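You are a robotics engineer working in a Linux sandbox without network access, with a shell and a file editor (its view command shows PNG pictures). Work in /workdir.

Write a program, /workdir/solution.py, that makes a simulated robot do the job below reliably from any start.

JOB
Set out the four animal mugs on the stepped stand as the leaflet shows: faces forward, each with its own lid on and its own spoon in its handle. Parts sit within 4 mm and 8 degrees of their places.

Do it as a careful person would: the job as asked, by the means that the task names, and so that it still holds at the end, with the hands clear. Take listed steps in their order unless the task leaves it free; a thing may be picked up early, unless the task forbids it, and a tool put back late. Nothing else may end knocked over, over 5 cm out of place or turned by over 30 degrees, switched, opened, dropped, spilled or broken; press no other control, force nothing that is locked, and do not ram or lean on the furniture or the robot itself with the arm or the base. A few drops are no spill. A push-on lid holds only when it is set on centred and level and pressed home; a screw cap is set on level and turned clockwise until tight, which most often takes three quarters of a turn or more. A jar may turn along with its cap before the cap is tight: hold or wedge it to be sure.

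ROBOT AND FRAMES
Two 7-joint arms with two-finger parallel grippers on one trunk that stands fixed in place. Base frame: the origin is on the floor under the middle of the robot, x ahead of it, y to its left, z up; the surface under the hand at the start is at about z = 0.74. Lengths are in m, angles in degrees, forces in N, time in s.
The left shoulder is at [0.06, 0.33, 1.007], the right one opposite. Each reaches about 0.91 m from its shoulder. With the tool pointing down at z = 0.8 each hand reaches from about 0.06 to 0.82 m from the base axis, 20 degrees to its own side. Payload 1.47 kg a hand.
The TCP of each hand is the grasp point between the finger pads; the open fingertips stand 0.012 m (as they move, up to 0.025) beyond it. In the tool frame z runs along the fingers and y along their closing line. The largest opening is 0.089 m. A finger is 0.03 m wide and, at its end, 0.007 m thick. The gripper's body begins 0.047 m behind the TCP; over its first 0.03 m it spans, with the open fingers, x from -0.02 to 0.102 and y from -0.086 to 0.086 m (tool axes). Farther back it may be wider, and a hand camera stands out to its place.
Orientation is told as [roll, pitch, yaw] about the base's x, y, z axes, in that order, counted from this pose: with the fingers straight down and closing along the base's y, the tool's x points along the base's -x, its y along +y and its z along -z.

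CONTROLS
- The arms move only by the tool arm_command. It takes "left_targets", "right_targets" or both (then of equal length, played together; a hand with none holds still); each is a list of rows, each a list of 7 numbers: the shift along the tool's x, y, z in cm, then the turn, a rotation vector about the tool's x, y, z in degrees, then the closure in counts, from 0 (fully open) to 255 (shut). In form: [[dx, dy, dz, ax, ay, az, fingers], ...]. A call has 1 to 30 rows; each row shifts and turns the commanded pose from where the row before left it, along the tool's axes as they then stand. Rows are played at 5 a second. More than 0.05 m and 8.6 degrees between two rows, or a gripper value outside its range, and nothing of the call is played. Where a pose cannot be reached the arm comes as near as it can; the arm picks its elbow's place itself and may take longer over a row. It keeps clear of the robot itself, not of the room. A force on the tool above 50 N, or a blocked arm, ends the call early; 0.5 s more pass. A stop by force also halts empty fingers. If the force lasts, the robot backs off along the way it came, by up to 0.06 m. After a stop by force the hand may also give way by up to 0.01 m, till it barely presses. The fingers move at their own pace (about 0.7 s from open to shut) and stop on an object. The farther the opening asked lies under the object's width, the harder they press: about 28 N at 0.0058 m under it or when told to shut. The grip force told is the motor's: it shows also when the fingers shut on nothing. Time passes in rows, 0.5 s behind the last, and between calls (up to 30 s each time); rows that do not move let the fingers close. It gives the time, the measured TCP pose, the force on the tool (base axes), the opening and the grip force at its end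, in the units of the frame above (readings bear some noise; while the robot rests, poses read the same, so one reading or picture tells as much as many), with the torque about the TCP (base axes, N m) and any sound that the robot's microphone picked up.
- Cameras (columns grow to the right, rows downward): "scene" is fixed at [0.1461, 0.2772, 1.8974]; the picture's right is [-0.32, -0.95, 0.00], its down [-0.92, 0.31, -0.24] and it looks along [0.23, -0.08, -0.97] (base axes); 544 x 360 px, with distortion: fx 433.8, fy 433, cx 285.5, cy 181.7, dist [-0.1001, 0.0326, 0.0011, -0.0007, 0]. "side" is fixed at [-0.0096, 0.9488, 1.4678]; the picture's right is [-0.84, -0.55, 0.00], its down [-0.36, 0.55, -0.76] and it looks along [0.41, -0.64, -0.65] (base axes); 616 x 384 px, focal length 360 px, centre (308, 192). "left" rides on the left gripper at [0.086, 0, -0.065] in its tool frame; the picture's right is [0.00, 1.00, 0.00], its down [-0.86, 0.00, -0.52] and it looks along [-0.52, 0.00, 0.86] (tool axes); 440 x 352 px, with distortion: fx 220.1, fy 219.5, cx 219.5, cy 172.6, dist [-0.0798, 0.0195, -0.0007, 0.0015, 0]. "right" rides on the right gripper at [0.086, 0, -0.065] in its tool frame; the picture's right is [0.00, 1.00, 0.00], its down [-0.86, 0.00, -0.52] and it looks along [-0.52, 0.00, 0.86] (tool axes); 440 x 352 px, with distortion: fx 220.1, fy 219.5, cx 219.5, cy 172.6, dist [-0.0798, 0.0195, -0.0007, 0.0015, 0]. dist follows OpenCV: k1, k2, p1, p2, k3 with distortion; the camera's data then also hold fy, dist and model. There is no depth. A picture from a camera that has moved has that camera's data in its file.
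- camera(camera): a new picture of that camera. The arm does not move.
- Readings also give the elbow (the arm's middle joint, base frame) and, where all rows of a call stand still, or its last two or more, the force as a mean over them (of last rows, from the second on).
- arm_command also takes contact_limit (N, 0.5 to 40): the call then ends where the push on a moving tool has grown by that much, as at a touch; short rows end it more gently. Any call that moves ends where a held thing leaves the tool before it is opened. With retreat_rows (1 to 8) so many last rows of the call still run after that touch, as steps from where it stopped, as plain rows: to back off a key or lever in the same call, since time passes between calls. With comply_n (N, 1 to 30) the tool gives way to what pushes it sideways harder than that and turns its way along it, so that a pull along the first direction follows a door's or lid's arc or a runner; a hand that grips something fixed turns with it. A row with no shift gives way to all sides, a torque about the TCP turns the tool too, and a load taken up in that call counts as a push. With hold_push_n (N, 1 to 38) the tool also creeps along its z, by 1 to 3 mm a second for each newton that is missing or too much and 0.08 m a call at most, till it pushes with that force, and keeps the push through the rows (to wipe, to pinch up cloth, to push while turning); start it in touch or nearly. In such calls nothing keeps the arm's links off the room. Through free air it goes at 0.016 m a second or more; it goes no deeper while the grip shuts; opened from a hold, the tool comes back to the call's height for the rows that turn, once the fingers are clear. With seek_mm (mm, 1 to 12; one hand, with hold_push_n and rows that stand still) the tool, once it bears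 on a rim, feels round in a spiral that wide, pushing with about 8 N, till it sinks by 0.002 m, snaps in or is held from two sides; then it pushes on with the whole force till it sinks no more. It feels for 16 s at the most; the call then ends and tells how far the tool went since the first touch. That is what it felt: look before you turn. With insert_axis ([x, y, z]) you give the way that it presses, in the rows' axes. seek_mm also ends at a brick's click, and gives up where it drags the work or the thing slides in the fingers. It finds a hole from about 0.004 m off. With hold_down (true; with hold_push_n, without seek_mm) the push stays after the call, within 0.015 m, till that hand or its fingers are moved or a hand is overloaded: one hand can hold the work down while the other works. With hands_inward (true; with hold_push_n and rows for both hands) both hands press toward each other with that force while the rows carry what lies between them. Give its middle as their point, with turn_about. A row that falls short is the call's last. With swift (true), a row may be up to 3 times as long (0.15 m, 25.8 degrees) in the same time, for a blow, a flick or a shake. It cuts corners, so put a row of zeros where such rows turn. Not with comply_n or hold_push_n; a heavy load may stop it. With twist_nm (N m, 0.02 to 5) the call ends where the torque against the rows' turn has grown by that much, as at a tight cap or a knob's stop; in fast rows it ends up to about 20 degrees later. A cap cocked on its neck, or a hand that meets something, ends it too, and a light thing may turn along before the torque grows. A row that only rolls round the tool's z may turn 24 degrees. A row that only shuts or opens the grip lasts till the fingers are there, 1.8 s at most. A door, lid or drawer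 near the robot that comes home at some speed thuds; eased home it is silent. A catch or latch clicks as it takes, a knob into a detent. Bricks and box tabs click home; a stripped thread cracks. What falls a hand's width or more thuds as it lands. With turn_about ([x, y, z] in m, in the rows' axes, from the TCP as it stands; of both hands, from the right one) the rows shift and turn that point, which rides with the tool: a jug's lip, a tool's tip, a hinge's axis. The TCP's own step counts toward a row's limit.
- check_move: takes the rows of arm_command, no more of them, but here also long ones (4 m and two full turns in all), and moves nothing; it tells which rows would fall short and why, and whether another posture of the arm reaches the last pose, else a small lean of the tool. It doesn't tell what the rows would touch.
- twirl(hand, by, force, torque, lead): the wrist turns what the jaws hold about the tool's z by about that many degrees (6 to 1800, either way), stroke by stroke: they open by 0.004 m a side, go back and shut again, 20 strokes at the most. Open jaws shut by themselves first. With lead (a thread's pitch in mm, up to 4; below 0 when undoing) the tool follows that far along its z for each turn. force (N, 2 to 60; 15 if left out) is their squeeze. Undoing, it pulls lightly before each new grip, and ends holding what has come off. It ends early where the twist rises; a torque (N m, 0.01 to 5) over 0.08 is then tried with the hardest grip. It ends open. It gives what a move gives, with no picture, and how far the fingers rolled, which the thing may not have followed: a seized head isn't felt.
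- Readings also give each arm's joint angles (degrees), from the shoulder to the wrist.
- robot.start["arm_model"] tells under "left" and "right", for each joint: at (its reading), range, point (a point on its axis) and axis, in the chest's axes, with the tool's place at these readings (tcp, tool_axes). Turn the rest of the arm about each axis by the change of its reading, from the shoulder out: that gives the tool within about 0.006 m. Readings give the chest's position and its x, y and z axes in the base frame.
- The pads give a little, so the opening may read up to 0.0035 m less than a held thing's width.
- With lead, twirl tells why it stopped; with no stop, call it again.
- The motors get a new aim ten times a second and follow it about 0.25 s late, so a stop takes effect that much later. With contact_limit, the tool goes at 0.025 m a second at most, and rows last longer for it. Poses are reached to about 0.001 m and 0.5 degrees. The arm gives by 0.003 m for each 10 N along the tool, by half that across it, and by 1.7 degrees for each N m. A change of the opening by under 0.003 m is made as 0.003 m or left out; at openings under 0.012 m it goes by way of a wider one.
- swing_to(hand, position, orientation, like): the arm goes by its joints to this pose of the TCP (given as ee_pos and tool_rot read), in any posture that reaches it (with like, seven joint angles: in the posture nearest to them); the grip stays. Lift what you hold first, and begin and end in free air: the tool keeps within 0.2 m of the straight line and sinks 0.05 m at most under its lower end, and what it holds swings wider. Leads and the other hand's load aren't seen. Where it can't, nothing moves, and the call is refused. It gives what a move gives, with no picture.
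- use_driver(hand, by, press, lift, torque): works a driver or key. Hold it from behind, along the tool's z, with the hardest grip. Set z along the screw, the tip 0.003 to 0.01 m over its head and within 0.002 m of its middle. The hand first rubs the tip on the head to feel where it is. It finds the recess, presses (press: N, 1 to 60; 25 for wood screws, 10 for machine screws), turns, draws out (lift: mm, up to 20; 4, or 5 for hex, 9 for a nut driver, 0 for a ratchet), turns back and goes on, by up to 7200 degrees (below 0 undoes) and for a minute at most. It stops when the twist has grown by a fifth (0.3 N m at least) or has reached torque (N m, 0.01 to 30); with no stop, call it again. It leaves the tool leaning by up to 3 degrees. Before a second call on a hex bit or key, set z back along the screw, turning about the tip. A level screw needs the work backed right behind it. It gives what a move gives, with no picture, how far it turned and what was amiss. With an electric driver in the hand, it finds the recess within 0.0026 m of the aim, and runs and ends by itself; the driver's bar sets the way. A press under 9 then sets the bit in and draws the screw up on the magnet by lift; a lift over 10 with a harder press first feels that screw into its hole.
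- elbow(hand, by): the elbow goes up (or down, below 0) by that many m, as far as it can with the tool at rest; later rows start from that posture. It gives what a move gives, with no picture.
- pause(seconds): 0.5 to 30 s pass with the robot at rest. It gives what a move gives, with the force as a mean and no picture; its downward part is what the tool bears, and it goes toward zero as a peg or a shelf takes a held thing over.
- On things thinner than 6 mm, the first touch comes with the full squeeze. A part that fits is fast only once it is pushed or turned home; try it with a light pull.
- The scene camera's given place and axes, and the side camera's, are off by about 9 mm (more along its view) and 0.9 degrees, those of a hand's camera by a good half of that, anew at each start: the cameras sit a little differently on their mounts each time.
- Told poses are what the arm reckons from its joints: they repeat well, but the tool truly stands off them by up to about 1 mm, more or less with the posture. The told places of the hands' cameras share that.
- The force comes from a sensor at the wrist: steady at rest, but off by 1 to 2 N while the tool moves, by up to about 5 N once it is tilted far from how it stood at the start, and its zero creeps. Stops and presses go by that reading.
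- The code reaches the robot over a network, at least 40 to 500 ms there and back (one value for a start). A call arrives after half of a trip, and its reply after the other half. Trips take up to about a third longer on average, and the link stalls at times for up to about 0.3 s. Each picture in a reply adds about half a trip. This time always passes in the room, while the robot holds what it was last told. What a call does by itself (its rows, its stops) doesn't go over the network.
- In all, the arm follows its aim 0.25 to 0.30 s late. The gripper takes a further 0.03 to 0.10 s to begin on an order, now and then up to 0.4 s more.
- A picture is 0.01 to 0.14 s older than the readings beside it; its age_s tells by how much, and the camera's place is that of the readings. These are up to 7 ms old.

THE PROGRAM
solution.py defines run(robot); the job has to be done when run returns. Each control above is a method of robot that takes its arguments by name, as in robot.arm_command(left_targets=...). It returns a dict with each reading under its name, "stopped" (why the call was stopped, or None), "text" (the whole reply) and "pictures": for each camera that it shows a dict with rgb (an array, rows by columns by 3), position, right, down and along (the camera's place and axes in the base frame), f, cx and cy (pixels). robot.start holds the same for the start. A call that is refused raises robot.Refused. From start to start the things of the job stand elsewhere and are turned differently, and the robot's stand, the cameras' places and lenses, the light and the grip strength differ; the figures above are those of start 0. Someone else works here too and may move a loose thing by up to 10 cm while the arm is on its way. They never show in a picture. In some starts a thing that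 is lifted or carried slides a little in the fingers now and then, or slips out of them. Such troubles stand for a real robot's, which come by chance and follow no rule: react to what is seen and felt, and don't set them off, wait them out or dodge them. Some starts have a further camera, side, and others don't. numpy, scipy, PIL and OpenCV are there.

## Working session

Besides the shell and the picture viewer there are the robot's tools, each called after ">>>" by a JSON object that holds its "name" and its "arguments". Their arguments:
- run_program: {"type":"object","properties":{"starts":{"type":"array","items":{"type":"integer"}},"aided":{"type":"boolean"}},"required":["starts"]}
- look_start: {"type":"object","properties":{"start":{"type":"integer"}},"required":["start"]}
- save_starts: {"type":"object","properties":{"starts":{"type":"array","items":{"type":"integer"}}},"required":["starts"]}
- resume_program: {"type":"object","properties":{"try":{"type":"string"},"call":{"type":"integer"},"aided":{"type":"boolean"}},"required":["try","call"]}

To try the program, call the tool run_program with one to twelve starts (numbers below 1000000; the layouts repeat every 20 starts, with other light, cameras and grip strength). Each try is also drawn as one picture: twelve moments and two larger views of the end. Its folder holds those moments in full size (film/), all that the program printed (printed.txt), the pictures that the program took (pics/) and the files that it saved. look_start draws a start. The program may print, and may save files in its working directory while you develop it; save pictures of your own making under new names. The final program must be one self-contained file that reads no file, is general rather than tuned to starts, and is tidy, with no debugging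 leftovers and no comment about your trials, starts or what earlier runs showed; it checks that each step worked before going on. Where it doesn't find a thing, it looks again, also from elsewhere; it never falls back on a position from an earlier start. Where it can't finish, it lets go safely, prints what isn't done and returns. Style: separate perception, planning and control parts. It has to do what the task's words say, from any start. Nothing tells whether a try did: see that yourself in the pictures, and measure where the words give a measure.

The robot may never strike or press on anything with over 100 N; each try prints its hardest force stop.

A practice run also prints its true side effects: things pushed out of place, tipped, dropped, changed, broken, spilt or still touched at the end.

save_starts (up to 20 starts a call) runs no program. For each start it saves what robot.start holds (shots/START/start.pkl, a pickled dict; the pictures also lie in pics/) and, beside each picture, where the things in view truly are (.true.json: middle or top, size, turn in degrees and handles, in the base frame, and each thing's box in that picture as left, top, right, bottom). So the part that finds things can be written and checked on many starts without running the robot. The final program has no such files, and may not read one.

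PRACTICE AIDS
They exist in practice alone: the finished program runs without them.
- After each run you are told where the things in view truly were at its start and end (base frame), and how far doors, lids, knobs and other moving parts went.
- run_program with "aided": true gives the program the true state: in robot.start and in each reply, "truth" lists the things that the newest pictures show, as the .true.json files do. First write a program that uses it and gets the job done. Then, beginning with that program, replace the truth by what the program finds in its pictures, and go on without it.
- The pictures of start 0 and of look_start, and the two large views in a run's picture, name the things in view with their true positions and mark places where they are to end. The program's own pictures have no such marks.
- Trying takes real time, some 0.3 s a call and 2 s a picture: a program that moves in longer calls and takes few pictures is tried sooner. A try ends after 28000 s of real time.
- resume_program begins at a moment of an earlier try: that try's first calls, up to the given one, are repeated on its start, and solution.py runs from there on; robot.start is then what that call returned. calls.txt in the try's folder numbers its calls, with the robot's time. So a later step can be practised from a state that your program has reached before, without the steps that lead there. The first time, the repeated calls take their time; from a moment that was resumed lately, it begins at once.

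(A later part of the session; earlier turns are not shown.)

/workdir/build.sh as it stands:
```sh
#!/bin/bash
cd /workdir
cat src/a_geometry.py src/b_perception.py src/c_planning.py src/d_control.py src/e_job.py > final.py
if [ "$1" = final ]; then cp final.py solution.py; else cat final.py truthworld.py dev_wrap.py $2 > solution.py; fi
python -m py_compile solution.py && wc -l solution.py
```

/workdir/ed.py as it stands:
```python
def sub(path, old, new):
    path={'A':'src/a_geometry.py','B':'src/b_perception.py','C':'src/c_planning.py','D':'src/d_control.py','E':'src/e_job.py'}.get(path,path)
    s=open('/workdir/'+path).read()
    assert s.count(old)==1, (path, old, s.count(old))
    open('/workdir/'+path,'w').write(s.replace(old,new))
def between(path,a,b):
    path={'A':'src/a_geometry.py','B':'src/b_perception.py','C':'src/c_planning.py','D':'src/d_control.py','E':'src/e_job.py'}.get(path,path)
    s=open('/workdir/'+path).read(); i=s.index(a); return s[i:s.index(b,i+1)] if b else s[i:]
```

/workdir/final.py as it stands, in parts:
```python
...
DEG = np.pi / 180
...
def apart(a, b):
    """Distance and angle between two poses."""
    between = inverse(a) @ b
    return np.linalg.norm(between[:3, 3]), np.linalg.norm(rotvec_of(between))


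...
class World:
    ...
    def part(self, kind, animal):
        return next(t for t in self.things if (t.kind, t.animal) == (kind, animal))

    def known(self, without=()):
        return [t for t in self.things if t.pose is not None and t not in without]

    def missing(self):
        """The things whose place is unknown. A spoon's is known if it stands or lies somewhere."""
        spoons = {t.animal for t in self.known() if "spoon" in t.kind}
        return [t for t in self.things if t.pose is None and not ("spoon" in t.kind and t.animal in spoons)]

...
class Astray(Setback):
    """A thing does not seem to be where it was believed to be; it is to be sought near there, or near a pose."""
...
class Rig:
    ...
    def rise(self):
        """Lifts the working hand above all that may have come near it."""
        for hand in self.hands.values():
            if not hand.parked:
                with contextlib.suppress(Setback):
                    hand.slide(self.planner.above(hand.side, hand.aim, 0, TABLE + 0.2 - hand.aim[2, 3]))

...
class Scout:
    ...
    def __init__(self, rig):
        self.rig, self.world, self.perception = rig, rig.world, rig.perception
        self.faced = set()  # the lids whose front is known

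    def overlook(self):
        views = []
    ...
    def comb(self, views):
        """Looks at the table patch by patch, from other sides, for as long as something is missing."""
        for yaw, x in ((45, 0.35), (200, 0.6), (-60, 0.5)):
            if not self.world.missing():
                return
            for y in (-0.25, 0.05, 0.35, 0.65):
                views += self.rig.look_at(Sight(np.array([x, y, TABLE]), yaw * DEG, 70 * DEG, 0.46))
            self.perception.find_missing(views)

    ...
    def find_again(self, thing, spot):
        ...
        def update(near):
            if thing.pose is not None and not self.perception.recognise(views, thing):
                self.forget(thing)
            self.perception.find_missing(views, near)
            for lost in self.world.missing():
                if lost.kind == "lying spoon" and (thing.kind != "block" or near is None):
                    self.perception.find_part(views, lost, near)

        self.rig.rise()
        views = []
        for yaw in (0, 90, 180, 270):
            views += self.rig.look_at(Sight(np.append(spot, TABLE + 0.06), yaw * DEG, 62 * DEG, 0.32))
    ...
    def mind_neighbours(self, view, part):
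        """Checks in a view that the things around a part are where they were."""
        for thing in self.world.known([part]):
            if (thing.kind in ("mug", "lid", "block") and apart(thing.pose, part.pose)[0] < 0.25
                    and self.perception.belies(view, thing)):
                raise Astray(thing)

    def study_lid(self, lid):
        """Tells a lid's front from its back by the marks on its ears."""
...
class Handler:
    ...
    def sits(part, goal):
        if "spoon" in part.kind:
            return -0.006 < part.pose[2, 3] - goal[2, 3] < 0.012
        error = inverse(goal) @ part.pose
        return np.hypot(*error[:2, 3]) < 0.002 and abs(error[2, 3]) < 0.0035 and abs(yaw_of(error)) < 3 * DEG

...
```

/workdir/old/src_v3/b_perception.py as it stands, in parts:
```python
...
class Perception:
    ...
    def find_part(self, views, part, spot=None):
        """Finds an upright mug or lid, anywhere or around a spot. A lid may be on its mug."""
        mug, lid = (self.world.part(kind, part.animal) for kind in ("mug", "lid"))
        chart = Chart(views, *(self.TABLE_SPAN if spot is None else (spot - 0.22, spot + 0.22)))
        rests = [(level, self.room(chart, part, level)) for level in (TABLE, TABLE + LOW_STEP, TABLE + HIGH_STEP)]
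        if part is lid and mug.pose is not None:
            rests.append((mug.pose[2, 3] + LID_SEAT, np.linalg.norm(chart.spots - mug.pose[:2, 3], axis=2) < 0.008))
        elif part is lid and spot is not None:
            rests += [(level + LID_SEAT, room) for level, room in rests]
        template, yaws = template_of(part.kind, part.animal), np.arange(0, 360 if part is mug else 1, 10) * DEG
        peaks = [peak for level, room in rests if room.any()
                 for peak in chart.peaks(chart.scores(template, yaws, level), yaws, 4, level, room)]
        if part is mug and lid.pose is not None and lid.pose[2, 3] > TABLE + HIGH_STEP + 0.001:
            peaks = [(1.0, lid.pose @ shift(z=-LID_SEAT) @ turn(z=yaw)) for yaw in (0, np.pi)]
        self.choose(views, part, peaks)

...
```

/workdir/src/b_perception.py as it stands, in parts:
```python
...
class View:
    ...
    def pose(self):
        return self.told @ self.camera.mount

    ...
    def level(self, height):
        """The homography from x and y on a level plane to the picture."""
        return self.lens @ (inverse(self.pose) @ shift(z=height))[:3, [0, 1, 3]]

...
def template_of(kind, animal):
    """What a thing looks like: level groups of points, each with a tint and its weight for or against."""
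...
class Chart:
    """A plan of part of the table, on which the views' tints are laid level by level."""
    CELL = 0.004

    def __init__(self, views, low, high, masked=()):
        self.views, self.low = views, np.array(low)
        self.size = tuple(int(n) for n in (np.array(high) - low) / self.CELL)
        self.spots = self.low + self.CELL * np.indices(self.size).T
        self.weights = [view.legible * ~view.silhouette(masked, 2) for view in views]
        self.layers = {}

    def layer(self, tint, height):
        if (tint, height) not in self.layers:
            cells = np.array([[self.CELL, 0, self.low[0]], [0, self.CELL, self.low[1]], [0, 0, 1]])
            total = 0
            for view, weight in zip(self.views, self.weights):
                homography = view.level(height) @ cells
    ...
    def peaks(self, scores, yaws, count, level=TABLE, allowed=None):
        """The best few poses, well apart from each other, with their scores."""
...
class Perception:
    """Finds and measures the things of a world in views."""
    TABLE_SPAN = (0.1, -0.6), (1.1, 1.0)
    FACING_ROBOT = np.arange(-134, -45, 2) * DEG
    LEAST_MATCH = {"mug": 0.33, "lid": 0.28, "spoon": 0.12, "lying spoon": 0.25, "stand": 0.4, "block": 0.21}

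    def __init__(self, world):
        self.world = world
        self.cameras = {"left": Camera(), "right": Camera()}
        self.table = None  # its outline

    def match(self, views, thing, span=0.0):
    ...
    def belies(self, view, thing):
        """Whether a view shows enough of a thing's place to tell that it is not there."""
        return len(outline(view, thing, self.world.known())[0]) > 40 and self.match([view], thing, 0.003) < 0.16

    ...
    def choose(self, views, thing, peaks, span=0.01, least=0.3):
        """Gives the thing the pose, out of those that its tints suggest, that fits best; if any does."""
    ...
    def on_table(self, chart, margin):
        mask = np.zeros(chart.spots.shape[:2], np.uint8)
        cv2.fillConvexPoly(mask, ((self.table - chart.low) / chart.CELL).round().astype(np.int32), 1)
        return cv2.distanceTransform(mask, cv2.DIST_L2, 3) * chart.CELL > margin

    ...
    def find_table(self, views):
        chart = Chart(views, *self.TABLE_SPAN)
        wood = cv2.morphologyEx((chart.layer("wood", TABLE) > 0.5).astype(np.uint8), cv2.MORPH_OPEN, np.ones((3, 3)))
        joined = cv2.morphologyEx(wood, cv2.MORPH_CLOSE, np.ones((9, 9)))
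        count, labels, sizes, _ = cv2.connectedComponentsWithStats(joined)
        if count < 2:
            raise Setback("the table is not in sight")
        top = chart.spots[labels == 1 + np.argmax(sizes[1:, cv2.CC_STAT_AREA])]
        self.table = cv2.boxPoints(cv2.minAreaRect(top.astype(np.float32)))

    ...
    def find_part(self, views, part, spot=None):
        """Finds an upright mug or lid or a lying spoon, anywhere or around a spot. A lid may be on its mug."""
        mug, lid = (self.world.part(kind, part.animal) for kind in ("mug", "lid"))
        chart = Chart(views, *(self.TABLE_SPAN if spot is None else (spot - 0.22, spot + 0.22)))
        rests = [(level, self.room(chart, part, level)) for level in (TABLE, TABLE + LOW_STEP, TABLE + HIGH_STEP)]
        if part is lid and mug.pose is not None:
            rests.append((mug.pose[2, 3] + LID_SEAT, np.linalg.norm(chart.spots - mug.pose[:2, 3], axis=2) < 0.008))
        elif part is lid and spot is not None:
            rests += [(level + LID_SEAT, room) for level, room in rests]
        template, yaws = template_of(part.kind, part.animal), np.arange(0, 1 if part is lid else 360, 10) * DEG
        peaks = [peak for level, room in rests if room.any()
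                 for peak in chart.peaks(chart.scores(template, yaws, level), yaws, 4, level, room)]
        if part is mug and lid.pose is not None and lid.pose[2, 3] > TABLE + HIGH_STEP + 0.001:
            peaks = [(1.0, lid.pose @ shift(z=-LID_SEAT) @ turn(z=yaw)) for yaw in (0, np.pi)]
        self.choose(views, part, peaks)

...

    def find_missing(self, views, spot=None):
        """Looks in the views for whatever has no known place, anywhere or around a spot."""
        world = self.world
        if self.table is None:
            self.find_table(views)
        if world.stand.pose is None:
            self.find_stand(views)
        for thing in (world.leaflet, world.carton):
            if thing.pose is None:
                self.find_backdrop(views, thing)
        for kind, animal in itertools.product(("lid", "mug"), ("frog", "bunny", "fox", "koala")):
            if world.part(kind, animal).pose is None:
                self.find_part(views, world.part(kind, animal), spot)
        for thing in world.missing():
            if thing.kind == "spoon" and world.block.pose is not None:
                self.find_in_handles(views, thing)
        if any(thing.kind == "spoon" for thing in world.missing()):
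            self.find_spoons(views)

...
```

View /workdir/v/a.png

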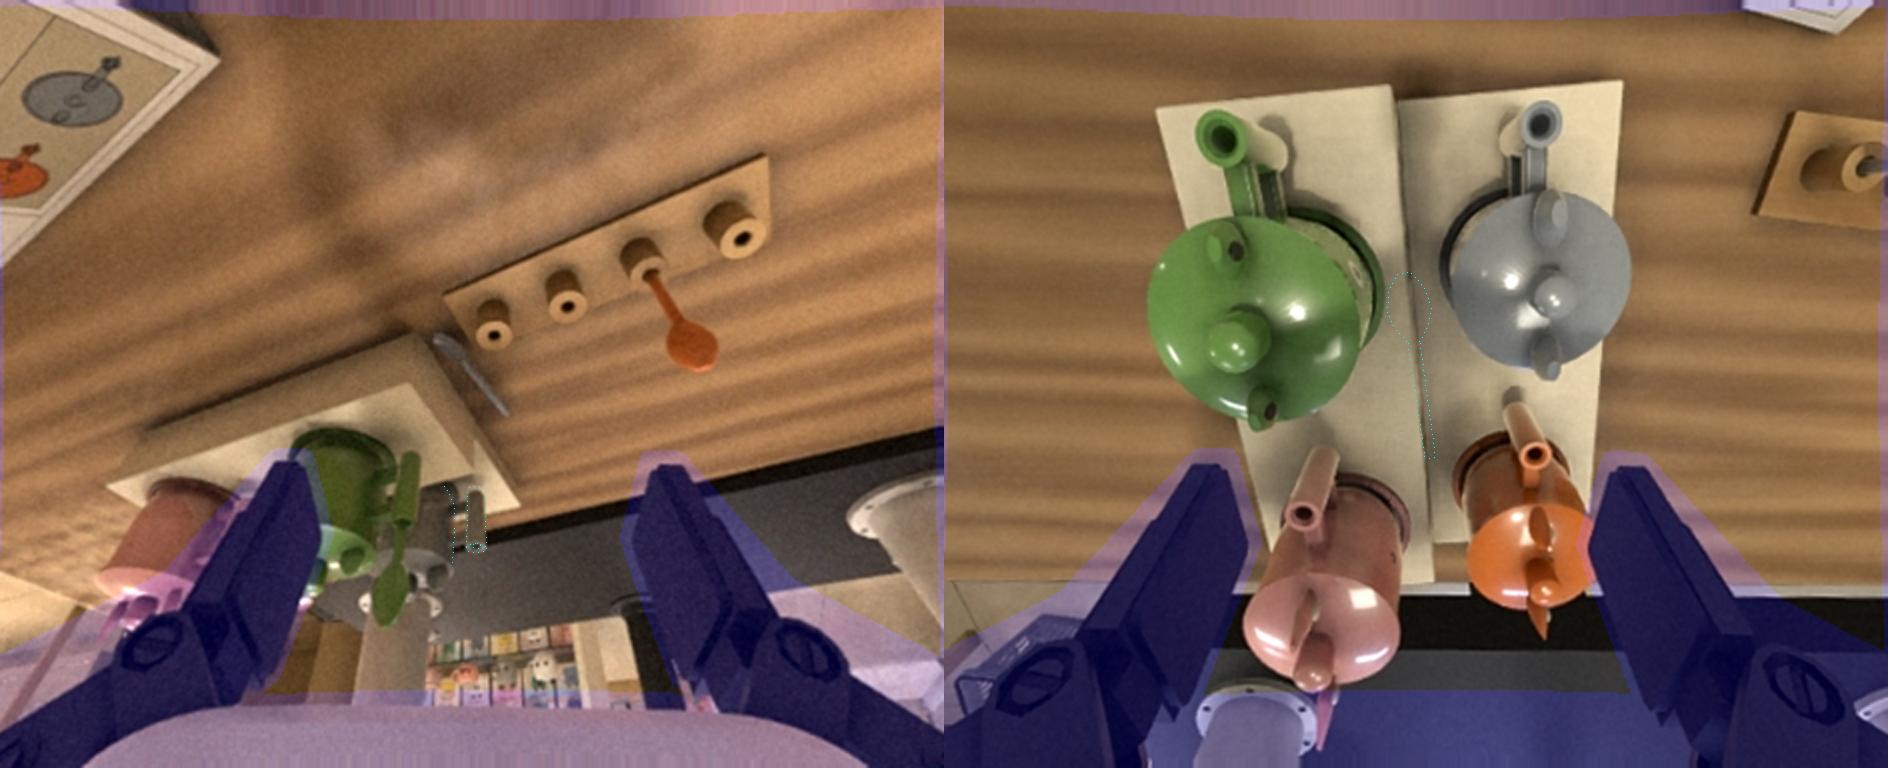

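```bash
cd /workdir && python - <<'EOF'
from ed import *
sub('E','''        self.faced = set()  # the lids whose front is known
''','''        self.faced = set()  # the lids whose front is known
        self.checked = set()  # pairs of a part and a neighbour that has been searched for on its account
''')
sub('E','''            if (thing.kind in ("mug", "lid", "block") and apart(thing.pose, part.pose)[0] < 0.25
                    and self.perception.belies(view, thing)):
                raise Astray(thing)
''','''            if (thing.kind in ("mug", "lid", "block") and apart(thing.pose, part.pose)[0] < 0.25
                    and (part, thing) not in self.checked and self.perception.belies(view, thing)):
                self.checked.add((part, thing))
                raise Astray(thing)
''')
sub('E','''            for lost in self.world.missing():
                if lost.kind == "lying spoon" and (thing.kind != "block" or near is None):
                    self.perception.find_part(views, lost, near)

        self.rig.rise()
        views = []
''','''            if "spoon" in thing.kind or near is None:
                self.perception.find_fallen_spoons(views, near)

        self.rig.rise()
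        views, lost_before = [], set(self.world.missing())
''')
sub('E','''                if not self.world.missing():
                    return
        views += self.overlook()''','''                if lost_before.issuperset(self.world.missing()):
                    return
        views += self.overlook()''')
sub('B','''        """Finds an upright mug or lid or a lying spoon, anywhere or around a spot. A lid may be on its mug."""
        mug, lid = (self.world.part(kind, part.animal) for kind in ("mug", "lid"))
        chart = Chart(views, *(self.TABLE_SPAN if spot is None else (spot - 0.22, spot + 0.22)))
''','''        """Finds an upright mug or lid, anywhere or around a spot. A lid may be on its mug."""
        mug, lid = (self.world.part(kind, part.animal) for kind in ("mug", "lid"))
        chart = Chart(views, spot)
''')
sub('B','''    def find_missing(self, views, spot=None):''','''    def find_fallen_spoons(self, views, spot=None):
        """Finds missing spoons that lie flat on the table, anywhere or around a spot."""
        yaws = np.arange(0, 360, 10) * DEG
        for spoon in [thing for thing in self.world.missing() if thing.kind == "lying spoon"]:
            chart = Chart(views, spot, masked=self.world.known())
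            scores = chart.scores(template_of(spoon.kind, spoon.animal), yaws)
            self.choose(views, spoon, chart.peaks(scores, yaws, 4, allowed=self.on_table(chart, 0.01)), least=0.4)

    def find_missing(self, views, spot=None):''')
sub('B','''    CELL = 0.004

    def __init__(self, views, low, high, masked=()):
        self.views, self.low = views, np.array(low)
''','''    CELL = 0.004
    REACH = (0.1, -0.6), (1.1, 1.0)  # the corners of the area in front of the robot

    def __init__(self, views, around=None, masked=()):
        low, high = self.REACH if around is None else (around - 0.22, around + 0.22)
        self.views, self.low = views, np.array(low)
''')
sub('B','''    """A plan of part of the table, on which the views' tints are laid level by level."""''','''    """A plan of the table, or of the part around a spot, on which the views' tints are laid level by level."""''')
sub('B','''    TABLE_SPAN = (0.1, -0.6), (1.1, 1.0)
''','')
s=open('src/b_perception.py').read().replace('Chart(views, *self.TABLE_SPAN','Chart(views'); open('src/b_perception.py','w').write(s)
sub('E','''            return -0.006 < part.pose[2, 3] - goal[2, 3] < 0.012''','''            return -0.006 < part.pose[2, 3] - goal[2, 3] < 0.018  # deep enough in its hole to slide home''')
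EOF
grep -n TABLE_SPAN src/*.py t_*.py dev*.py | head; ./build.sh; cp -r src old/src_v4
```

```text
1992 solution.py
```

>>> {"name": "run_program", "arguments": {"starts": [311,312,313,314,315,316,317,318,319,320,321,322], "aided": true}}

```text
start 311: the program ran to its end; ended at 905 s after 530 calls; force stops 0; side effects: none; picture: runs/022_start311/film.png
truly, at the start (base frame, m): stepped mug stand middle [0.413, 0.151, 0.773], turned -90.0 degrees; bunny mug middle [0.308, 0.437, 0.776], turned -112.0 degrees; bunny lid middle [0.316, -0.305, 0.762], turned 146.0 degrees; pink china spoon middle [0.506, -0.134, 0.803], turned -89.0 degrees; frog mug middle [0.513, 0.52, 0.776], turned -176.0 degrees; frog lid middle [0.268, -0.066, 0.758], turned -88.0 degrees; green china spoon middle [0.507, -0.238, 0.803], turned -89.0 degrees; fox mug middle [0.415, 0.4, 0.776], turned -91.0 degrees; fox lid middle [0.298, -0.182, 0.758], turned -85.0 degrees; orange china spoon middle [0.507, -0.186, 0.803], turned -89.0 degrees; koala mug middle [0.335, 0.588, 0.776], turned -159.0 degrees; koala lid middle [0.416, -0.114, 0.758], turned -87.0 degrees; grey china spoon middle [0.505, -0.082, 0.803], turned -89.0 degrees; mug display leaflet middle [0.684, 0.182, 0.873], turned -100.0 degrees; spoon block middle [0.508, -0.16, 0.758], turned -89.0 degrees
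truly, at the end (base frame, m): stepped mug stand middle [0.413, 0.151, 0.773], turned -90.0 degrees; bunny mug middle [0.476, 0.228, 0.838], turned -90.0 degrees; bunny lid middle [0.477, 0.246, 0.889], turned -91.0 degrees; pink china spoon middle [0.476, 0.181, 0.877], turned -91.0 degrees; frog mug middle [0.474, 0.073, 0.838], turned -90.0 degrees; frog lid middle [0.475, 0.091, 0.885], turned -91.0 degrees; green china spoon middle [0.474, 0.027, 0.877], turned -90.0 degrees; fox mug middle [0.36, 0.229, 0.8], turned -92.0 degrees; fox lid middle [0.36, 0.247, 0.847], turned -91.0 degrees; orange china spoon middle [0.358, 0.183, 0.839], turned -91.0 degrees; koala mug middle [0.36, 0.073, 0.8], turned -90.0 degrees; koala lid middle [0.361, 0.09, 0.847], turned -90.0 degrees; grey china spoon middle [0.359, 0.026, 0.839], turned -90.0 degrees; red glass pane middle [0.355, -0.695, 0.794], turned -90.0 degrees; red glass pane middle [0.355, -0.775, 0.794], turned -90.0 degrees; pane rack middle [0.405, -0.775, 0.751], turned -90.0 degrees
All parts are in their places.

start 312: the program ran to its end; ended at 729 s after 426 calls; force stops 0; side effects: none; picture: runs/022_start312/film.png
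truly, at the start (base frame, m): stepped mug stand middle [0.383, 0.203, 0.773], turned -91.0 degrees; bunny mug middle [0.402, 0.49, 0.776], turned -4.0 degrees; bunny lid middle [0.579, 0.117, 0.762], turned 85.0 degrees; pink china spoon middle [0.489, -0.064, 0.803], turned -90.0 degrees; frog mug middle [0.441, 0.669, 0.776], turned -127.0 degrees; frog lid middle [0.26, -0.142, 0.758], turned 80.0 degrees; green china spoon middle [0.489, -0.168, 0.803], turned -90.0 degrees; fox mug middle [0.565, 0.481, 0.776], turned 13.0 degrees; fox lid middle [0.375, -0.151, 0.758], turned -130.0 degrees; orange china spoon middle [0.489, -0.116, 0.803], turned -90.0 degrees; koala mug middle [0.25, 0.695, 0.776], turned 78.0 degrees; koala lid middle [0.371, -0.026, 0.758], turned -79.0 degrees; grey china spoon middle [0.489, -0.012, 0.803], turned -90.0 degrees; spoon block middle [0.49, -0.09, 0.758], turned -90.0 degrees; mug display leaflet middle [0.761, 0.272, 0.873], turned -85.0 degrees
truly, at the end (base frame, m): stepped mug stand middle [0.383, 0.203, 0.773], turned -91.0 degrees; bunny mug middle [0.445, 0.279, 0.838], turned -92.0 degrees; bunny lid middle [0.446, 0.296, 0.889], turned -92.0 degrees; pink china spoon middle [0.443, 0.232, 0.877], turned -92.0 degrees; frog mug middle [0.442, 0.123, 0.838], turned -92.0 degrees; frog lid middle [0.444, 0.141, 0.885], turned -93.0 degrees; green china spoon middle [0.441, 0.077, 0.877], turned -91.0 degrees; fox mug middle [0.331, 0.281, 0.8], turned -93.0 degrees; fox lid middle [0.332, 0.299, 0.847], turned -93.0 degrees; orange china spoon middle [0.329, 0.234, 0.839], turned -91.0 degrees; koala mug middle [0.328, 0.125, 0.8], turned -91.0 degrees; koala lid middle [0.329, 0.143, 0.847], turned -91.0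 degrees; grey china spoon middle [0.327, 0.078, 0.839], turned -92.0 degrees; red glass pane middle [0.355, -0.645, 0.794], turned -90.0 degrees; red glass pane middle [0.355, -0.725, 0.794], turned -90.0 degrees; pane rack middle [0.405, -0.725, 0.751], turned -90.0 degrees
All parts are in their places.

start 313: the program ran to its end; ended at 725 s after 446 calls; force stops 0; side effects: none; picture: runs/022_start313/film.png
truly, at the start (base frame, m): stepped mug stand middle [0.461, 0.162, 0.773], turned 5.0 degrees; bunny mug middle [0.382, 0.485, 0.776], turned -103.0 degrees; bunny lid middle [0.432, -0.278, 0.762], turned -4.0 degrees; pink china spoon middle [0.57, -0.121, 0.803], turned -97.0 degrees; frog mug middle [0.533, 0.581, 0.776], turned 126.0 degrees; frog lid middle [0.317, -0.037, 0.758], turned -89.0 degrees; green china spoon middle [0.557, -0.224, 0.803], turned -97.0 degrees; fox mug middle [0.532, 0.421, 0.776], turned 88.0 degrees; fox lid middle [0.38, -0.165, 0.758], turned -86.0 degrees; orange china spoon middle [0.564, -0.173, 0.803], turned -97.0 degrees; koala mug middle [0.385, 0.662, 0.776], turned 132.0 degrees; koala lid middle [0.449, -0.058, 0.758], turned 108.0 degrees; grey china spoon middle [0.576, -0.069, 0.803], turned -97.0 degrees; spoon block middle [0.568, -0.147, 0.758], turned -97.0 degrees; mug display leaflet middle [0.783, 0.127, 0.873], turned -102.0 degrees; teal glass pane middle [0.505, -0.695, 0.794], turned -90.0 degrees
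truly, at the end (base frame, m): stepped mug stand middle [0.461, 0.162, 0.773], turned 5.0 degrees; bunny mug middle [0.38, 0.215, 0.838], turned 5.0 degrees; bunny lid middle [0.362, 0.213, 0.889], turned 5.0 degrees; pink china spoon middle [0.425, 0.219, 0.877], turned 5.0 degrees; frog mug middle [0.534, 0.228, 0.838], turned 4.0 degrees; frog lid middle [0.517, 0.226, 0.885], turned 4.0 degrees; green china spoon middle [0.58, 0.231, 0.877], turned 5.0 degrees; fox mug middle [0.389, 0.1, 0.8], turned 5.0 degrees; fox lid middle [0.372, 0.099, 0.847], turned 4.0 degrees; orange china spoon middle [0.434, 0.104, 0.839], turned 5.0 degrees; koala mug middle [0.545, 0.111, 0.8], turned 4.0 degrees; koala lid middle [0.527, 0.11, 0.847], turned 3.0 degrees; grey china spoon middle [0.591, 0.115, 0.839], turned 5.0 degrees; red glass pane middle [0.405, -0.695, 0.794], turned -90.0 degrees; teal glass pane middle [0.505, -0.695, 0.794], turned -90.0 degrees
All parts are in their places.

start 314: the program ran to its end; ended at 737 s after 430 calls; force stops 0; side effects: none; picture: runs/022_start314/film.png
truly, at the start (base frame, m): stepped mug stand middle [0.482, 0.203, 0.773], turned -94.0 degrees; bunny mug middle [0.296, 0.429, 0.776], turned 165.0 degrees; bunny lid middle [0.416, -0.273, 0.762], turned -81.0 degrees; pink china spoon middle [0.517, -0.075, 0.803], turned -73.0 degrees; frog mug middle [0.424, 0.715, 0.776], turned 131.0 degrees; frog lid middle [0.275, -0.013, 0.758], turned -74.0 degrees; green china spoon middle [0.547, -0.174, 0.803], turned -73.0 degrees; fox mug middle [0.602, 0.457, 0.776], turned 77.0 degrees; fox lid middle [0.288, -0.271, 0.758], turned -98.0 degrees; orange china spoon middle [0.532, -0.125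, 0.803], turned -73.0 degrees; koala mug middle [0.457, 0.509, 0.776], turned 164.0 degrees; koala lid middle [0.401, -0.03, 0.758], turned -74.0 degrees; grey china spoon middle [0.502, -0.025, 0.803], turned -73.0 degrees; spoon block middle [0.526, -0.099, 0.758], turned -73.0 degrees; mug display leaflet middle [0.735, 0.099, 0.873], turned -90.0 degrees
truly, at the end (base frame, m): stepped mug stand middle [0.482, 0.203, 0.773], turned -94.0 degrees; bunny mug middle [0.546, 0.276, 0.838], turned -94.0 degrees; bunny lid middle [0.548, 0.294, 0.889], turned -94.0 degrees; pink china spoon middle [0.543, 0.23, 0.877], turned -94.0 degrees; frog mug middle [0.538, 0.121, 0.838], turned -94.0 degrees; frog lid middle [0.539, 0.138, 0.885], turned -95.0 degrees; green china spoon middle [0.535, 0.075, 0.877], turned -94.0 degrees; fox mug middle [0.432, 0.284, 0.8], turned -95.0 degrees; fox lid middle [0.433, 0.301, 0.847], turned -95.0 degrees; orange china spoon middle [0.428, 0.237, 0.839], turned -94.0 degrees; koala mug middle [0.422, 0.128, 0.8], turned -93.0 degrees; koala lid middle [0.423, 0.146, 0.847], turned -93.0 degrees; grey china spoon middle [0.419, 0.082, 0.839], turned -93.0 degrees; red glass pane middle [0.355, -0.645, 0.794], turned -90.0 degrees; red glass pane middle [0.355, -0.725, 0.794], turned -90.0 degrees; red glass pane middle [0.355, -0.805, 0.794], turned -90.0 degrees
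All parts are in their places.

start 315: the program ran to its end; ended at 735 s after 442 calls; force stops 0; side effects: none; picture: runs/022_start315/film.png
truly, at the start (base frame, m): stepped mug stand middle [0.429, 0.178, 0.773], turned -7.0 degrees; bunny mug middle [0.315, 0.397, 0.776], turned -124.0 degrees; bunny lid middle [0.305, -0.311, 0.762], turned 85.0 degrees; pink china spoon middle [0.473, -0.098, 0.803], turned -88.0 degrees; frog mug middle [0.434, 0.596, 0.776], turned -100.0 degrees; frog lid middle [0.589, -0.133, 0.758], turned 111.0 degrees; green china spoon middle [0.477, -0.202, 0.803], turned -88.0 degrees; fox mug middle [0.506, 0.387, 0.776], turned -175.0 degrees; fox lid middle [0.37, -0.141, 0.758], turned 30.0 degrees; orange china spoon middle [0.475, -0.15, 0.803], turned -88.0 degrees; koala mug middle [0.293, 0.602, 0.776], turned 109.0 degrees; koala lid middle [0.281, -0.02, 0.758], turned 177.0 degrees; grey china spoon middle [0.472, -0.046, 0.803], turned -88.0 degrees; spoon block middle [0.476, -0.124, 0.758], turned -88.0 degrees; mug display leaflet middle [0.711, 0.174, 0.873], turned -92.0 degrees
truly, at the end (base frame, m): stepped mug stand middle [0.429, 0.178, 0.773], turned -7.0 degrees; bunny mug middle [0.359, 0.247, 0.838], turned -7.0 degrees; bunny lid middle [0.34, 0.249, 0.889], turned -7.0 degrees; pink china spoon middle [0.406, 0.241, 0.877], turned -7.0 degrees; frog mug middle [0.513, 0.229, 0.838], turned -7.0 degrees; frog lid middle [0.496, 0.231, 0.885], turned -8.0 degrees; green china spoon middle [0.559, 0.223, 0.877], turned -6.0 degrees; fox mug middle [0.346, 0.132, 0.8], turned -6.0 degrees; fox lid middle [0.328, 0.134, 0.847], turned -7.0 degrees; orange china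 spoon middle [0.392, 0.128, 0.839], turned -7.0 degrees; koala mug middle [0.5, 0.114, 0.8], turned -7.0 degrees; koala lid middle [0.483, 0.116, 0.847], turned -7.0 degrees; grey china spoon middle [0.546, 0.109, 0.839], turned -7.0 degrees; red glass pane middle [0.355, -0.695, 0.794], turned -90.0 degrees; red glass pane middle [0.355, -0.775, 0.794], turned -90.0 degrees; pane rack middle [0.405, -0.775, 0.751], turned -90.0 degrees
All parts are in their places.

start 316: the program ran to its end; ended at 771 s after 518 calls; force stops 0; side effects: none; picture: runs/022_start316/film.png
truly, at the start (base frame, m): stepped mug stand middle [0.401, 0.299, 0.773], turned -80.0 degrees; bunny mug middle [0.608, 0.572, 0.776], turned -175.0 degrees; bunny lid middle [0.446, -0.076, 0.762], turned -76.0 degrees; pink china spoon middle [0.609, 0.099, 0.803], turned -100.0 degrees; frog mug middle [0.515, 0.735, 0.776], turned 31.0 degrees; frog lid middle [0.408, 0.058, 0.758], turned -10.0 degrees; green china spoon middle [0.591, -0.003, 0.803], turned -100.0 degrees; fox mug middle [0.634, 0.359, 0.776], turned -18.0 degrees; fox lid middle [0.32, -0.094, 0.758], turned -79.0 degrees; orange china spoon middle [0.6, 0.048, 0.803], turned -100.0 degrees; koala mug middle [0.384, 0.581, 0.776], turned 151.0 degrees; koala lid middle [0.432, -0.203, 0.758], turned 18.0 degrees; grey china spoon middle [0.618, 0.15, 0.803], turned -100.0 degrees; spoon block middle [0.606, 0.073, 0.758], turned -100.0 degrees
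truly, at the end (base frame, m): stepped mug stand middle [0.401, 0.299, 0.773], turned -80.0 degrees; bunny mug middle [0.448, 0.385, 0.838], turned -81.0 degrees; bunny lid middle [0.446, 0.402, 0.889], turned -81.0 degrees; pink china spoon middle [0.455, 0.339, 0.877], turned -81.0 degrees; frog mug middle [0.473, 0.233, 0.838], turned -80.0 degrees; frog lid middle [0.47, 0.251, 0.885], turned -81.0 degrees; green china spoon middle [0.482, 0.187, 0.877], turned -81.0 degrees; fox mug middle [0.334, 0.366, 0.8], turned -81.0 degrees; fox lid middle [0.332, 0.384, 0.847], turned -81.0 degrees; orange china spoon middle [0.341, 0.32, 0.839], turned -80.0 degrees; koala mug middle [0.361, 0.216, 0.8], turned -81.0 degrees; koala lid middle [0.358, 0.234, 0.847], turned -81.0 degrees; grey china spoon middle [0.368, 0.169, 0.839], turned -81.0 degrees; red glass pane middle [0.405, -0.675, 0.794], turned -90.0 degrees; red glass pane middle [0.405, -0.595, 0.794], turned -90.0 degrees; red glass pane middle [0.405, -0.755, 0.794], turned -90.0 degrees
All parts are in their places.

start 317: the program ran to its end; ended at 692 s after 447 calls; force stops 0; side effects: none; picture: runs/022_start317/film.png
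truly, at the start (base frame, m): stepped mug stand middle [0.485, 0.21, 0.773], turned -90.0 degrees; bunny mug middle [0.392, 0.476, 0.776], turned -20.0 degrees; bunny lid middle [0.491, -0.144, 0.762], turned -101.0 degrees; pink china spoon middle [0.584, -0.066, 0.803], turned -88.0 degrees; frog mug middle [0.632, 0.674, 0.776], turned 73.0 degrees; frog lid middle [0.515, -0.302, 0.758], turned -109.0 degrees; green china spoon middle [0.588, -0.17, 0.803], turned -88.0 degrees; fox mug middle [0.549, 0.492, 0.776], turned -123.0 degrees; fox lid middle [0.384, -0.268, 0.758], turned -126.0 degrees; orange china spoon middle [0.586, -0.118, 0.803], turned -88.0 degrees; koala mug middle [0.431, 0.639, 0.776], turned -50.0 degrees; koala lid middle [0.474, -0.029, 0.758], turned -77.0 degrees; grey china spoon middle [0.583, -0.014, 0.803], turned -88.0 degrees; spoon block middle [0.587, -0.092, 0.758], turned -88.0 degrees
truly, at the end (base frame, m): stepped mug stand middle [0.485, 0.21, 0.773], turned -90.0 degrees; bunny mug middle [0.545, 0.288, 0.838], turned -91.0 degrees; bunny lid middle [0.545, 0.305, 0.889], turned -91.0 degrees; pink china spoon middle [0.545, 0.24, 0.877], turned -91.0 degrees; frog mug middle [0.546, 0.133, 0.838], turned -90.0 degrees; frog lid middle [0.545, 0.151, 0.885], turned -90.0 degrees; green china spoon middle [0.546, 0.087, 0.877], turned -90.0 degrees; fox mug middle [0.43, 0.287, 0.8], turned -91.0 degrees; fox lid middle [0.43, 0.305, 0.847], turned -91.0 degrees; orange china spoon middle [0.429, 0.241, 0.839], turned -90.0 degrees; koala mug middle [0.43, 0.133, 0.8], turned -90.0 degrees; koala lid middle [0.43, 0.15, 0.847], turned -91.0 degrees; grey china spoon middle [0.43, 0.086, 0.839], turned -90.0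 degrees; red glass pane middle [0.455, -0.645, 0.794], turned -90.0 degrees; red glass pane middle [0.455, -0.725, 0.794], turned -90.0 degrees; red glass pane middle [0.455, -0.805, 0.794], turned -90.0 degrees
All parts are in their places.

start 318: the program ran to its end; ended at 820 s after 457 calls; force stops 0; side effects: none; picture: runs/022_start318/film.png
truly, at the start (base frame, m): stepped mug stand middle [0.38, 0.202, 0.773], turned -87.0 degrees; bunny mug middle [0.316, 0.457, 0.776], turned -99.0 degrees; bunny lid middle [0.577, 0.252, 0.762], turned -3.0 degrees; pink china spoon middle [0.449, -0.058, 0.803], turned -78.0 degrees; frog mug middle [0.53, 0.625, 0.776], turned -155.0 degrees; frog lid middle [0.282, -0.245, 0.758], turned 52.0 degrees; green china spoon middle [0.471, -0.16, 0.803], turned -78.0 degrees; fox mug middle [0.452, 0.473, 0.776], turned -146.0 degrees; fox lid middle [0.572, -0.167, 0.758], turned 112.0 degrees; orange china spoon middle [0.46, -0.109, 0.803], turned -78.0 degrees; koala mug middle [0.305, 0.658, 0.776], turned 121.0 degrees; koala lid middle [0.307, -0.058, 0.758], turned 67.0 degrees; grey china spoon middle [0.438, -0.007, 0.803], turned -78.0 degrees; spoon block middle [0.456, -0.083, 0.758], turned -78.0 degrees; mug display leaflet middle [0.758, 0.202, 0.873], turned -95.0 degrees
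truly, at the end (base frame, m): stepped mug stand middle [0.38, 0.202, 0.773], turned -87.0 degrees; bunny mug middle [0.437, 0.283, 0.838], turned -87.0 degrees; bunny lid middle [0.437, 0.301, 0.889], turned -87.0 degrees; pink china spoon middle [0.44, 0.236, 0.877], turned -87.0 degrees; frog mug middle [0.445, 0.128, 0.838], turned -87.0 degrees; frog lid middle [0.444, 0.145, 0.885], turned -88.0 degrees; green china spoon middle [0.447, 0.082, 0.877], turned -88.0 degrees; fox mug middle [0.321, 0.277, 0.8], turned -87.0 degrees; fox lid middle [0.319, 0.294, 0.847], turned -86.0 degrees; orange china spoon middle [0.323, 0.231, 0.839], turned -87.0 degrees; koala mug middle [0.33, 0.121, 0.8], turned -87.0 degrees; koala lid middle [0.328, 0.139, 0.847], turned -87.0 degrees; grey china spoon middle [0.333, 0.075, 0.839], turned -87.0 degrees; red glass pane middle [0.355, -0.645, 0.794], turned -90.0 degrees; red glass pane middle [0.355, -0.725, 0.794], turned -90.0 degrees; red glass pane middle [0.355, -0.805, 0.794], turned -90.0 degrees
All parts are in their places.

start 319: the program ran to its end; ended at 854 s after 484 calls; force stops 0; side effects: none; picture: runs/022_start319/film.png
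truly, at the start (base frame, m): stepped mug stand middle [0.397, 0.163, 0.773], turned -89.0 degrees; bunny mug middle [0.379, 0.442, 0.776], turned 69.0 degrees; bunny lid middle [0.434, -0.22, 0.762], turned -104.0 degrees; pink china spoon middle [0.559, -0.022, 0.803], turned -89.0 degrees; frog mug middle [0.464, 0.603, 0.776], turned -50.0 degrees; frog lid middle [0.326, -0.06, 0.758], turned -111.0 degrees; green china spoon middle [0.561, -0.126, 0.803], turned -89.0 degrees; fox mug middle [0.555, 0.435, 0.776], turned -44.0 degrees; fox lid middle [0.322, -0.202, 0.758], turned 99.0 degrees; orange china spoon middle [0.56, -0.074, 0.803], turned -89.0 degrees; koala mug middle [0.319, 0.597, 0.776], turned 84.0 degrees; koala lid middle [0.463, -0.102, 0.758], turned -73.0 degrees; grey china spoon middle [0.558, 0.03, 0.803], turned -89.0 degrees; spoon block middle [0.561, -0.048, 0.758], turned -89.0 degrees; mug display leaflet middle [0.74, -0.026, 0.873], turned -89.0 degrees
truly, at the end (base frame, m): stepped mug stand middle [0.397, 0.163, 0.773], turned -89.0 degrees; bunny mug middle [0.456, 0.242, 0.838], turned -90.0 degrees; bunny lid middle [0.457, 0.259, 0.889], turned -90.0 degrees; pink china spoon middle [0.457, 0.195, 0.877], turned -89.0 degrees; frog mug middle [0.459, 0.086, 0.838], turned -90.0 degrees; frog lid middle [0.459, 0.104, 0.885], turned -90.0 degrees; green china spoon middle [0.459, 0.04, 0.877], turned -90.0 degrees; fox mug middle [0.342, 0.239, 0.8], turned -89.0 degrees; fox lid middle [0.341, 0.256, 0.847], turned -88.0 degrees; orange china spoon middle [0.343, 0.192, 0.839], turned -89.0 degrees; koala mug middle [0.344, 0.082, 0.8], turned -90.0 degrees; koala lid middle [0.344, 0.1, 0.847], turned -90.0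 degrees; grey china spoon middle [0.344, 0.035, 0.839], turned -89.0 degrees; red glass pane middle [0.405, -0.695, 0.794], turned -90.0 degrees; red glass pane middle [0.405, -0.775, 0.794], turned -90.0 degrees; red glass pane middle [0.405, -0.855, 0.794], turned -90.0 degrees
All parts are in their places.

start 320: the program ran to its end; ended at 784 s after 460 calls; force stops 0; side effects: none; picture: runs/022_start320/film.png
truly, at the start (base frame, m): stepped mug stand middle [0.39, 0.209, 0.773], turned -89.0 degrees; bunny mug middle [0.286, 0.487, 0.776], turned -118.0 degrees; bunny lid middle [0.303, -0.253, 0.762], turned 124.0 degrees; pink china spoon middle [0.489, -0.064, 0.803], turned -90.0 degrees; frog mug middle [0.587, 0.589, 0.776], turned 134.0 degrees; frog lid middle [0.262, -0.033, 0.758], turned -83.0 degrees; green china spoon middle [0.489, -0.168, 0.803], turned -90.0 degrees; fox mug middle [0.445, 0.481, 0.776], turned -123.0 degrees; fox lid middle [0.387, -0.134, 0.758], turned -82.0 degrees; orange china spoon middle [0.489, -0.116, 0.803], turned -90.0 degrees; koala mug middle [0.333, 0.696, 0.776], turned -18.0 degrees; koala lid middle [0.655, -0.025, 0.758], turned -176.0 degrees; grey china spoon middle [0.489, -0.012, 0.803], turned -90.0 degrees; spoon block middle [0.49, -0.09, 0.758], turned -90.0 degrees
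truly, at the end (base frame, m): stepped mug stand middle [0.39, 0.209, 0.773], turned -89.0 degrees; bunny mug middle [0.448, 0.288, 0.838], turned -90.0 degrees; bunny lid middle [0.449, 0.305, 0.889], turned -89.0 degrees; pink china spoon middle [0.448, 0.242, 0.877], turned -89.0 degrees; frog mug middle [0.452, 0.132, 0.838], turned -90.0 degrees; frog lid middle [0.452, 0.15, 0.885], turned -91.0 degrees; green china spoon middle [0.451, 0.086, 0.877], turned -89.0 degrees; fox mug middle [0.334, 0.287, 0.8], turned -92.0 degrees; fox lid middle [0.335, 0.305, 0.847], turned -92.0 degrees; orange china spoon middle [0.333, 0.24, 0.839], turned -90.0 degrees; koala mug middle [0.337, 0.13, 0.8], turned -89.0 degrees; koala lid middle [0.336, 0.149, 0.847], turned -88.0 degrees; grey china spoon middle [0.337, 0.084, 0.839], turned -89.0 degrees; red glass pane middle [0.355, -0.645, 0.794], turned -90.0 degrees; red glass pane middle [0.355, -0.725, 0.794], turned -90.0 degrees; pane rack middle [0.405, -0.725, 0.751], turned -90.0 degrees
All parts are in their places.

start 321: the program ran to its end; ended at 773 s after 450 calls; force stops 0; side effects: none; picture: runs/022_start321/film.png
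truly, at the start (base frame, m): stepped mug stand middle [0.403, 0.19, 0.773], turned 4.0 degrees; bunny mug middle [0.291, 0.486, 0.776], turned -119.0 degrees; bunny lid middle [0.393, -0.208, 0.762], turned 0.0 degrees; pink china spoon middle [0.488, -0.04, 0.803], turned -93.0 degrees; frog mug middle [0.511, 0.625, 0.776], turned -161.0 degrees; frog lid middle [0.267, -0.025, 0.758], turned -90.0 degrees; green china spoon middle [0.483, -0.144, 0.803], turned -93.0 degrees; fox mug middle [0.547, 0.44, 0.776], turned 109.0 degrees; fox lid middle [0.579, -0.038, 0.758], turned -3.0 degrees; orange china spoon middle [0.485, -0.092, 0.803], turned -93.0 degrees; koala mug middle [0.315, 0.668, 0.776], turned -174.0 degrees; koala lid middle [0.386, -0.018, 0.758], turned -90.0 degrees; grey china spoon middle [0.491, 0.012, 0.803], turned -93.0 degrees; spoon block middle [0.488, -0.066, 0.758], turned -93.0 degrees; mug display leaflet middle [0.737, 0.11, 0.873], turned -90.0 degrees
truly, at the end (base frame, m): stepped mug stand middle [0.403, 0.19, 0.773], turned 4.0 degrees; bunny mug middle [0.319, 0.244, 0.838], turned 4.0 degrees; bunny lid middle [0.301, 0.244, 0.889], turned 4.0 degrees; pink china spoon middle [0.365, 0.247, 0.877], turned 3.0 degrees; frog mug middle [0.476, 0.256, 0.838], turned 4.0 degrees; frog lid middle [0.458, 0.255, 0.885], turned 4.0 degrees; green china spoon middle [0.522, 0.259, 0.877], turned 4.0 degrees; fox mug middle [0.329, 0.129, 0.8], turned 4.0 degrees; fox lid middle [0.313, 0.129, 0.847], turned 3.0 degrees; orange china spoon middle [0.375, 0.133, 0.839], turned 4.0 degrees; koala mug middle [0.484, 0.141, 0.8], turned 5.0 degrees; koala lid middle [0.467, 0.14, 0.847], turned 5.0 degrees; grey china spoon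 middle [0.529, 0.145, 0.839], turned 4.0 degrees; red glass pane middle [0.355, -0.645, 0.794], turned -90.0 degrees; red glass pane middle [0.355, -0.725, 0.794], turned -90.0 degrees; pane rack middle [0.405, -0.725, 0.751], turned -90.0 degrees
All parts are in their places.

start 322: the program ran to its end; ended at 681 s after 427 calls; force stops 0; side effects: none; picture: runs/022_start322/film.png
truly, at the start (base frame, m): stepped mug stand middle [0.377, 0.2, 0.773], turned -92.0 degrees; bunny mug middle [0.307, 0.455, 0.776], turned -7.0 degrees; bunny lid middle [0.403, -0.236, 0.762], turned -95.0 degrees; pink china spoon middle [0.546, -0.092, 0.803], turned -82.0 degrees; frog mug middle [0.455, 0.688, 0.776], turned -66.0 degrees; frog lid middle [0.28, -0.033, 0.758], turned -92.0 degrees; green china spoon middle [0.56, -0.195, 0.803], turned -82.0 degrees; fox mug middle [0.452, 0.469, 0.776], turned -110.0 degrees; fox lid middle [0.39, -0.125, 0.758], turned -117.0 degrees; orange china spoon middle [0.553, -0.144, 0.803], turned -82.0 degrees; koala mug middle [0.301, 0.628, 0.776], turned 108.0 degrees; koala lid middle [0.581, 0.08, 0.758], turned -161.0 degrees; grey china spoon middle [0.539, -0.041, 0.803], turned -82.0 degrees; spoon block middle [0.551, -0.118, 0.758], turned -82.0 degrees; mug display leaflet middle [0.765, 0.182, 0.873], turned -90.0 degrees
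truly, at the end (base frame, m): stepped mug stand middle [0.377, 0.2, 0.773], turned -92.0 degrees; bunny mug middle [0.44, 0.275, 0.838], turned -91.0 degrees; bunny lid middle [0.441, 0.292, 0.889], turned -92.0 degrees; pink china spoon middle [0.438, 0.229, 0.877], turned -92.0 degrees; frog mug middle [0.435, 0.12, 0.838], turned -92.0 degrees; frog lid middle [0.436, 0.137, 0.885], turned -93.0 degrees; green china spoon middle [0.433, 0.073, 0.877], turned -92.0 degrees; fox mug middle [0.326, 0.279, 0.8], turned -92.0 degrees; fox lid middle [0.326, 0.297, 0.847], turned -92.0 degrees; orange china spoon middle [0.324, 0.232, 0.839], turned -92.0 degrees; koala mug middle [0.32, 0.123, 0.8], turned -92.0 degrees; koala lid middle [0.321, 0.141, 0.847], turned -92.0 degrees; grey china spoon middle [0.318, 0.077, 0.839], turned -92.0 degrees; red glass pane middle [0.355, -0.645, 0.794], turned -90.0 degrees; red glass pane middle [0.355, -0.725, 0.794], turned -90.0 degrees; teal glass pane middle [0.455, -0.645, 0.794], turned -90.0 degrees
All parts are in their places.
```

```bash
cd /workdir && python odd.py 022
```

```text
== runs/022_start311
  glare [0.08, 0.05]
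 n224 p51 measure bunny lid ok m0.62 d[-3. -2.2 0.6] err[-2.7 -1.4 0. -0.3]
 n236 p54 measure bunny lid ok m0.65 d[-0.3 -0.7 0. ] err[-2.1 -1.6 0. -0.8]
  TRUE worst: ['bunny mug [0.5 3.  0.  0. ]', 'fox mug [-0.5  2.6  0.  -2. ]']
== runs/022_start312
  TRUE worst: []
== runs/022_start313
  TRUE worst: ['koala mug [ 1.7 -2.8  0.  -1. ]']
== runs/022_start314
  TRUE worst: []
== runs/022_start315
  TRUE worst: []
== runs/022_start316
 STOP 81 frog_mug:move/set_down stopped in row 2 (left hand): the held thing left the tool; the commanded pose is now the measured one
 SETBACK move n86 p19: the frog mug is not where it was
 n95 p21 measure frog mug FAIL m0.15 d[0. 0. 0.] err[20.5 2. 0. 1.7]
 n95 p21 FIND_AGAIN frog mug d[-20.5 -0.8 -0. -0. -0. -1.9] err[ 0. 0.5 -0. -0.2]
 n205 p45 held fox mug m0.55 d[-1.3 -1.6 -2. -0.4 2.3 -0.7] togoal[-1.6 -1.7 29. -0.6 2.5 -0.7] err[-1. -1. 6. 2.7] TILT4
  TRUE worst: ['koala mug [-2.7  1.5  0.  -1. ]']
== runs/022_start317
  TRUE worst: []
== runs/022_start318
 n247 p55 measure koala lid FAIL m0.01 d[-0. 0. -0.] err[-14.7 -69.5 0. -1.2]
 SETBACK move n249 p55: the koala lid is not where it was
 n258 p57 measure koala lid FAIL m0.08 d[-0. 0. -0.] err[-14.7 -69.5 0. -1.2]
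 n258 p57 FIND_AGAIN koala lid d[13.1 69.8 -0. -0. -0. 1.9] err[-0. 0.1 -0. 0.7]
  TRUE worst: []
== runs/022_start319
 SETBACK move n113 p27: no way to bring the koala mug to its place
 n345 p73 NOVIEW find_again
 n386 p83 measure koala mug FAIL m0.05 d[-0. 0. 0.] err[-912.9 -839.5 0. -140.6]
 n386 p83 FIND_AGAIN koala mug d[-1238.4 -70.5 -0. 0. -0. 140.9] err[-0.2 0.5 -0. 0.3]
  TRUE worst: ['koala mug [ 2.6  0.9  0.  -1. ]']
== runs/022_start320
 n40 p9 find_missing(10) still missing: ['koala spoon']
  glare [0.02, 0.06]
 n152 p35 held fox mug m0.49 d[ 0.8 -2. -0.7 -0.6 -1. 2. ] togoal[ 0.7 -2.3 29.1 -0.9 -0.9 1.7] err[ 0.4 -3.2 -0.9 1.8]
  TRUE worst: []
== runs/022_start321
  glare [0.0, 0.1]
 n79 p19 measure frog mug FAIL m0.06 d[ 0. 0. -0.] err[ 80.9 -28.4 -0. 6.8]
 SETBACK move n81 p19: the frog mug is not where it was
 n89 p21 measure frog mug FAIL m0.01 d[ 0. 0. -0.] err[ 80.9 -28.4 -0. 6.8]
 n89 p21 FIND_AGAIN frog mug d[-75.7 38.6 0. 0. 0. -7.2] err[ 1.2 1.1 -0. -0.4]
 n221 p50 measure bunny lid ok m0.66 d[ 2.6 -1.7 -0.4] err[ -2.6 0.8 -0. 179.4]
 n238 p54 held bunny lid m0.59 d[ 0.1 -0. -0.1 -0.3 0. -0.4] togoal[-0.7 1.3 -0.2 -0.2 0. -0.3] err[-2.5 -0.8 -0.2 -0.2]
 n249 p56 measure koala lid ok m0.63 d[-0.6 0.3 1.1] err[ 1.3 -2.6 -0. -179.2]
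 n301 p67 held fox lid m0.57 d[-0.3 0. -0.8 -0.1 0.5 0.1] togoal[-0.4 -0.3 43.8 -0.2 0.6 0.3] err[-2.6 -0.1 -0.2 -0.2]
 n422 p91 measure fox mug ok m0.45 d[ 0. 1.2 -0. ] err[-2.5 0.9 0. -0.5]
  TRUE worst: ['bunny mug [-2.5 -0.3  0.  -0. ]']
== runs/022_start322
  TRUE worst: []
```

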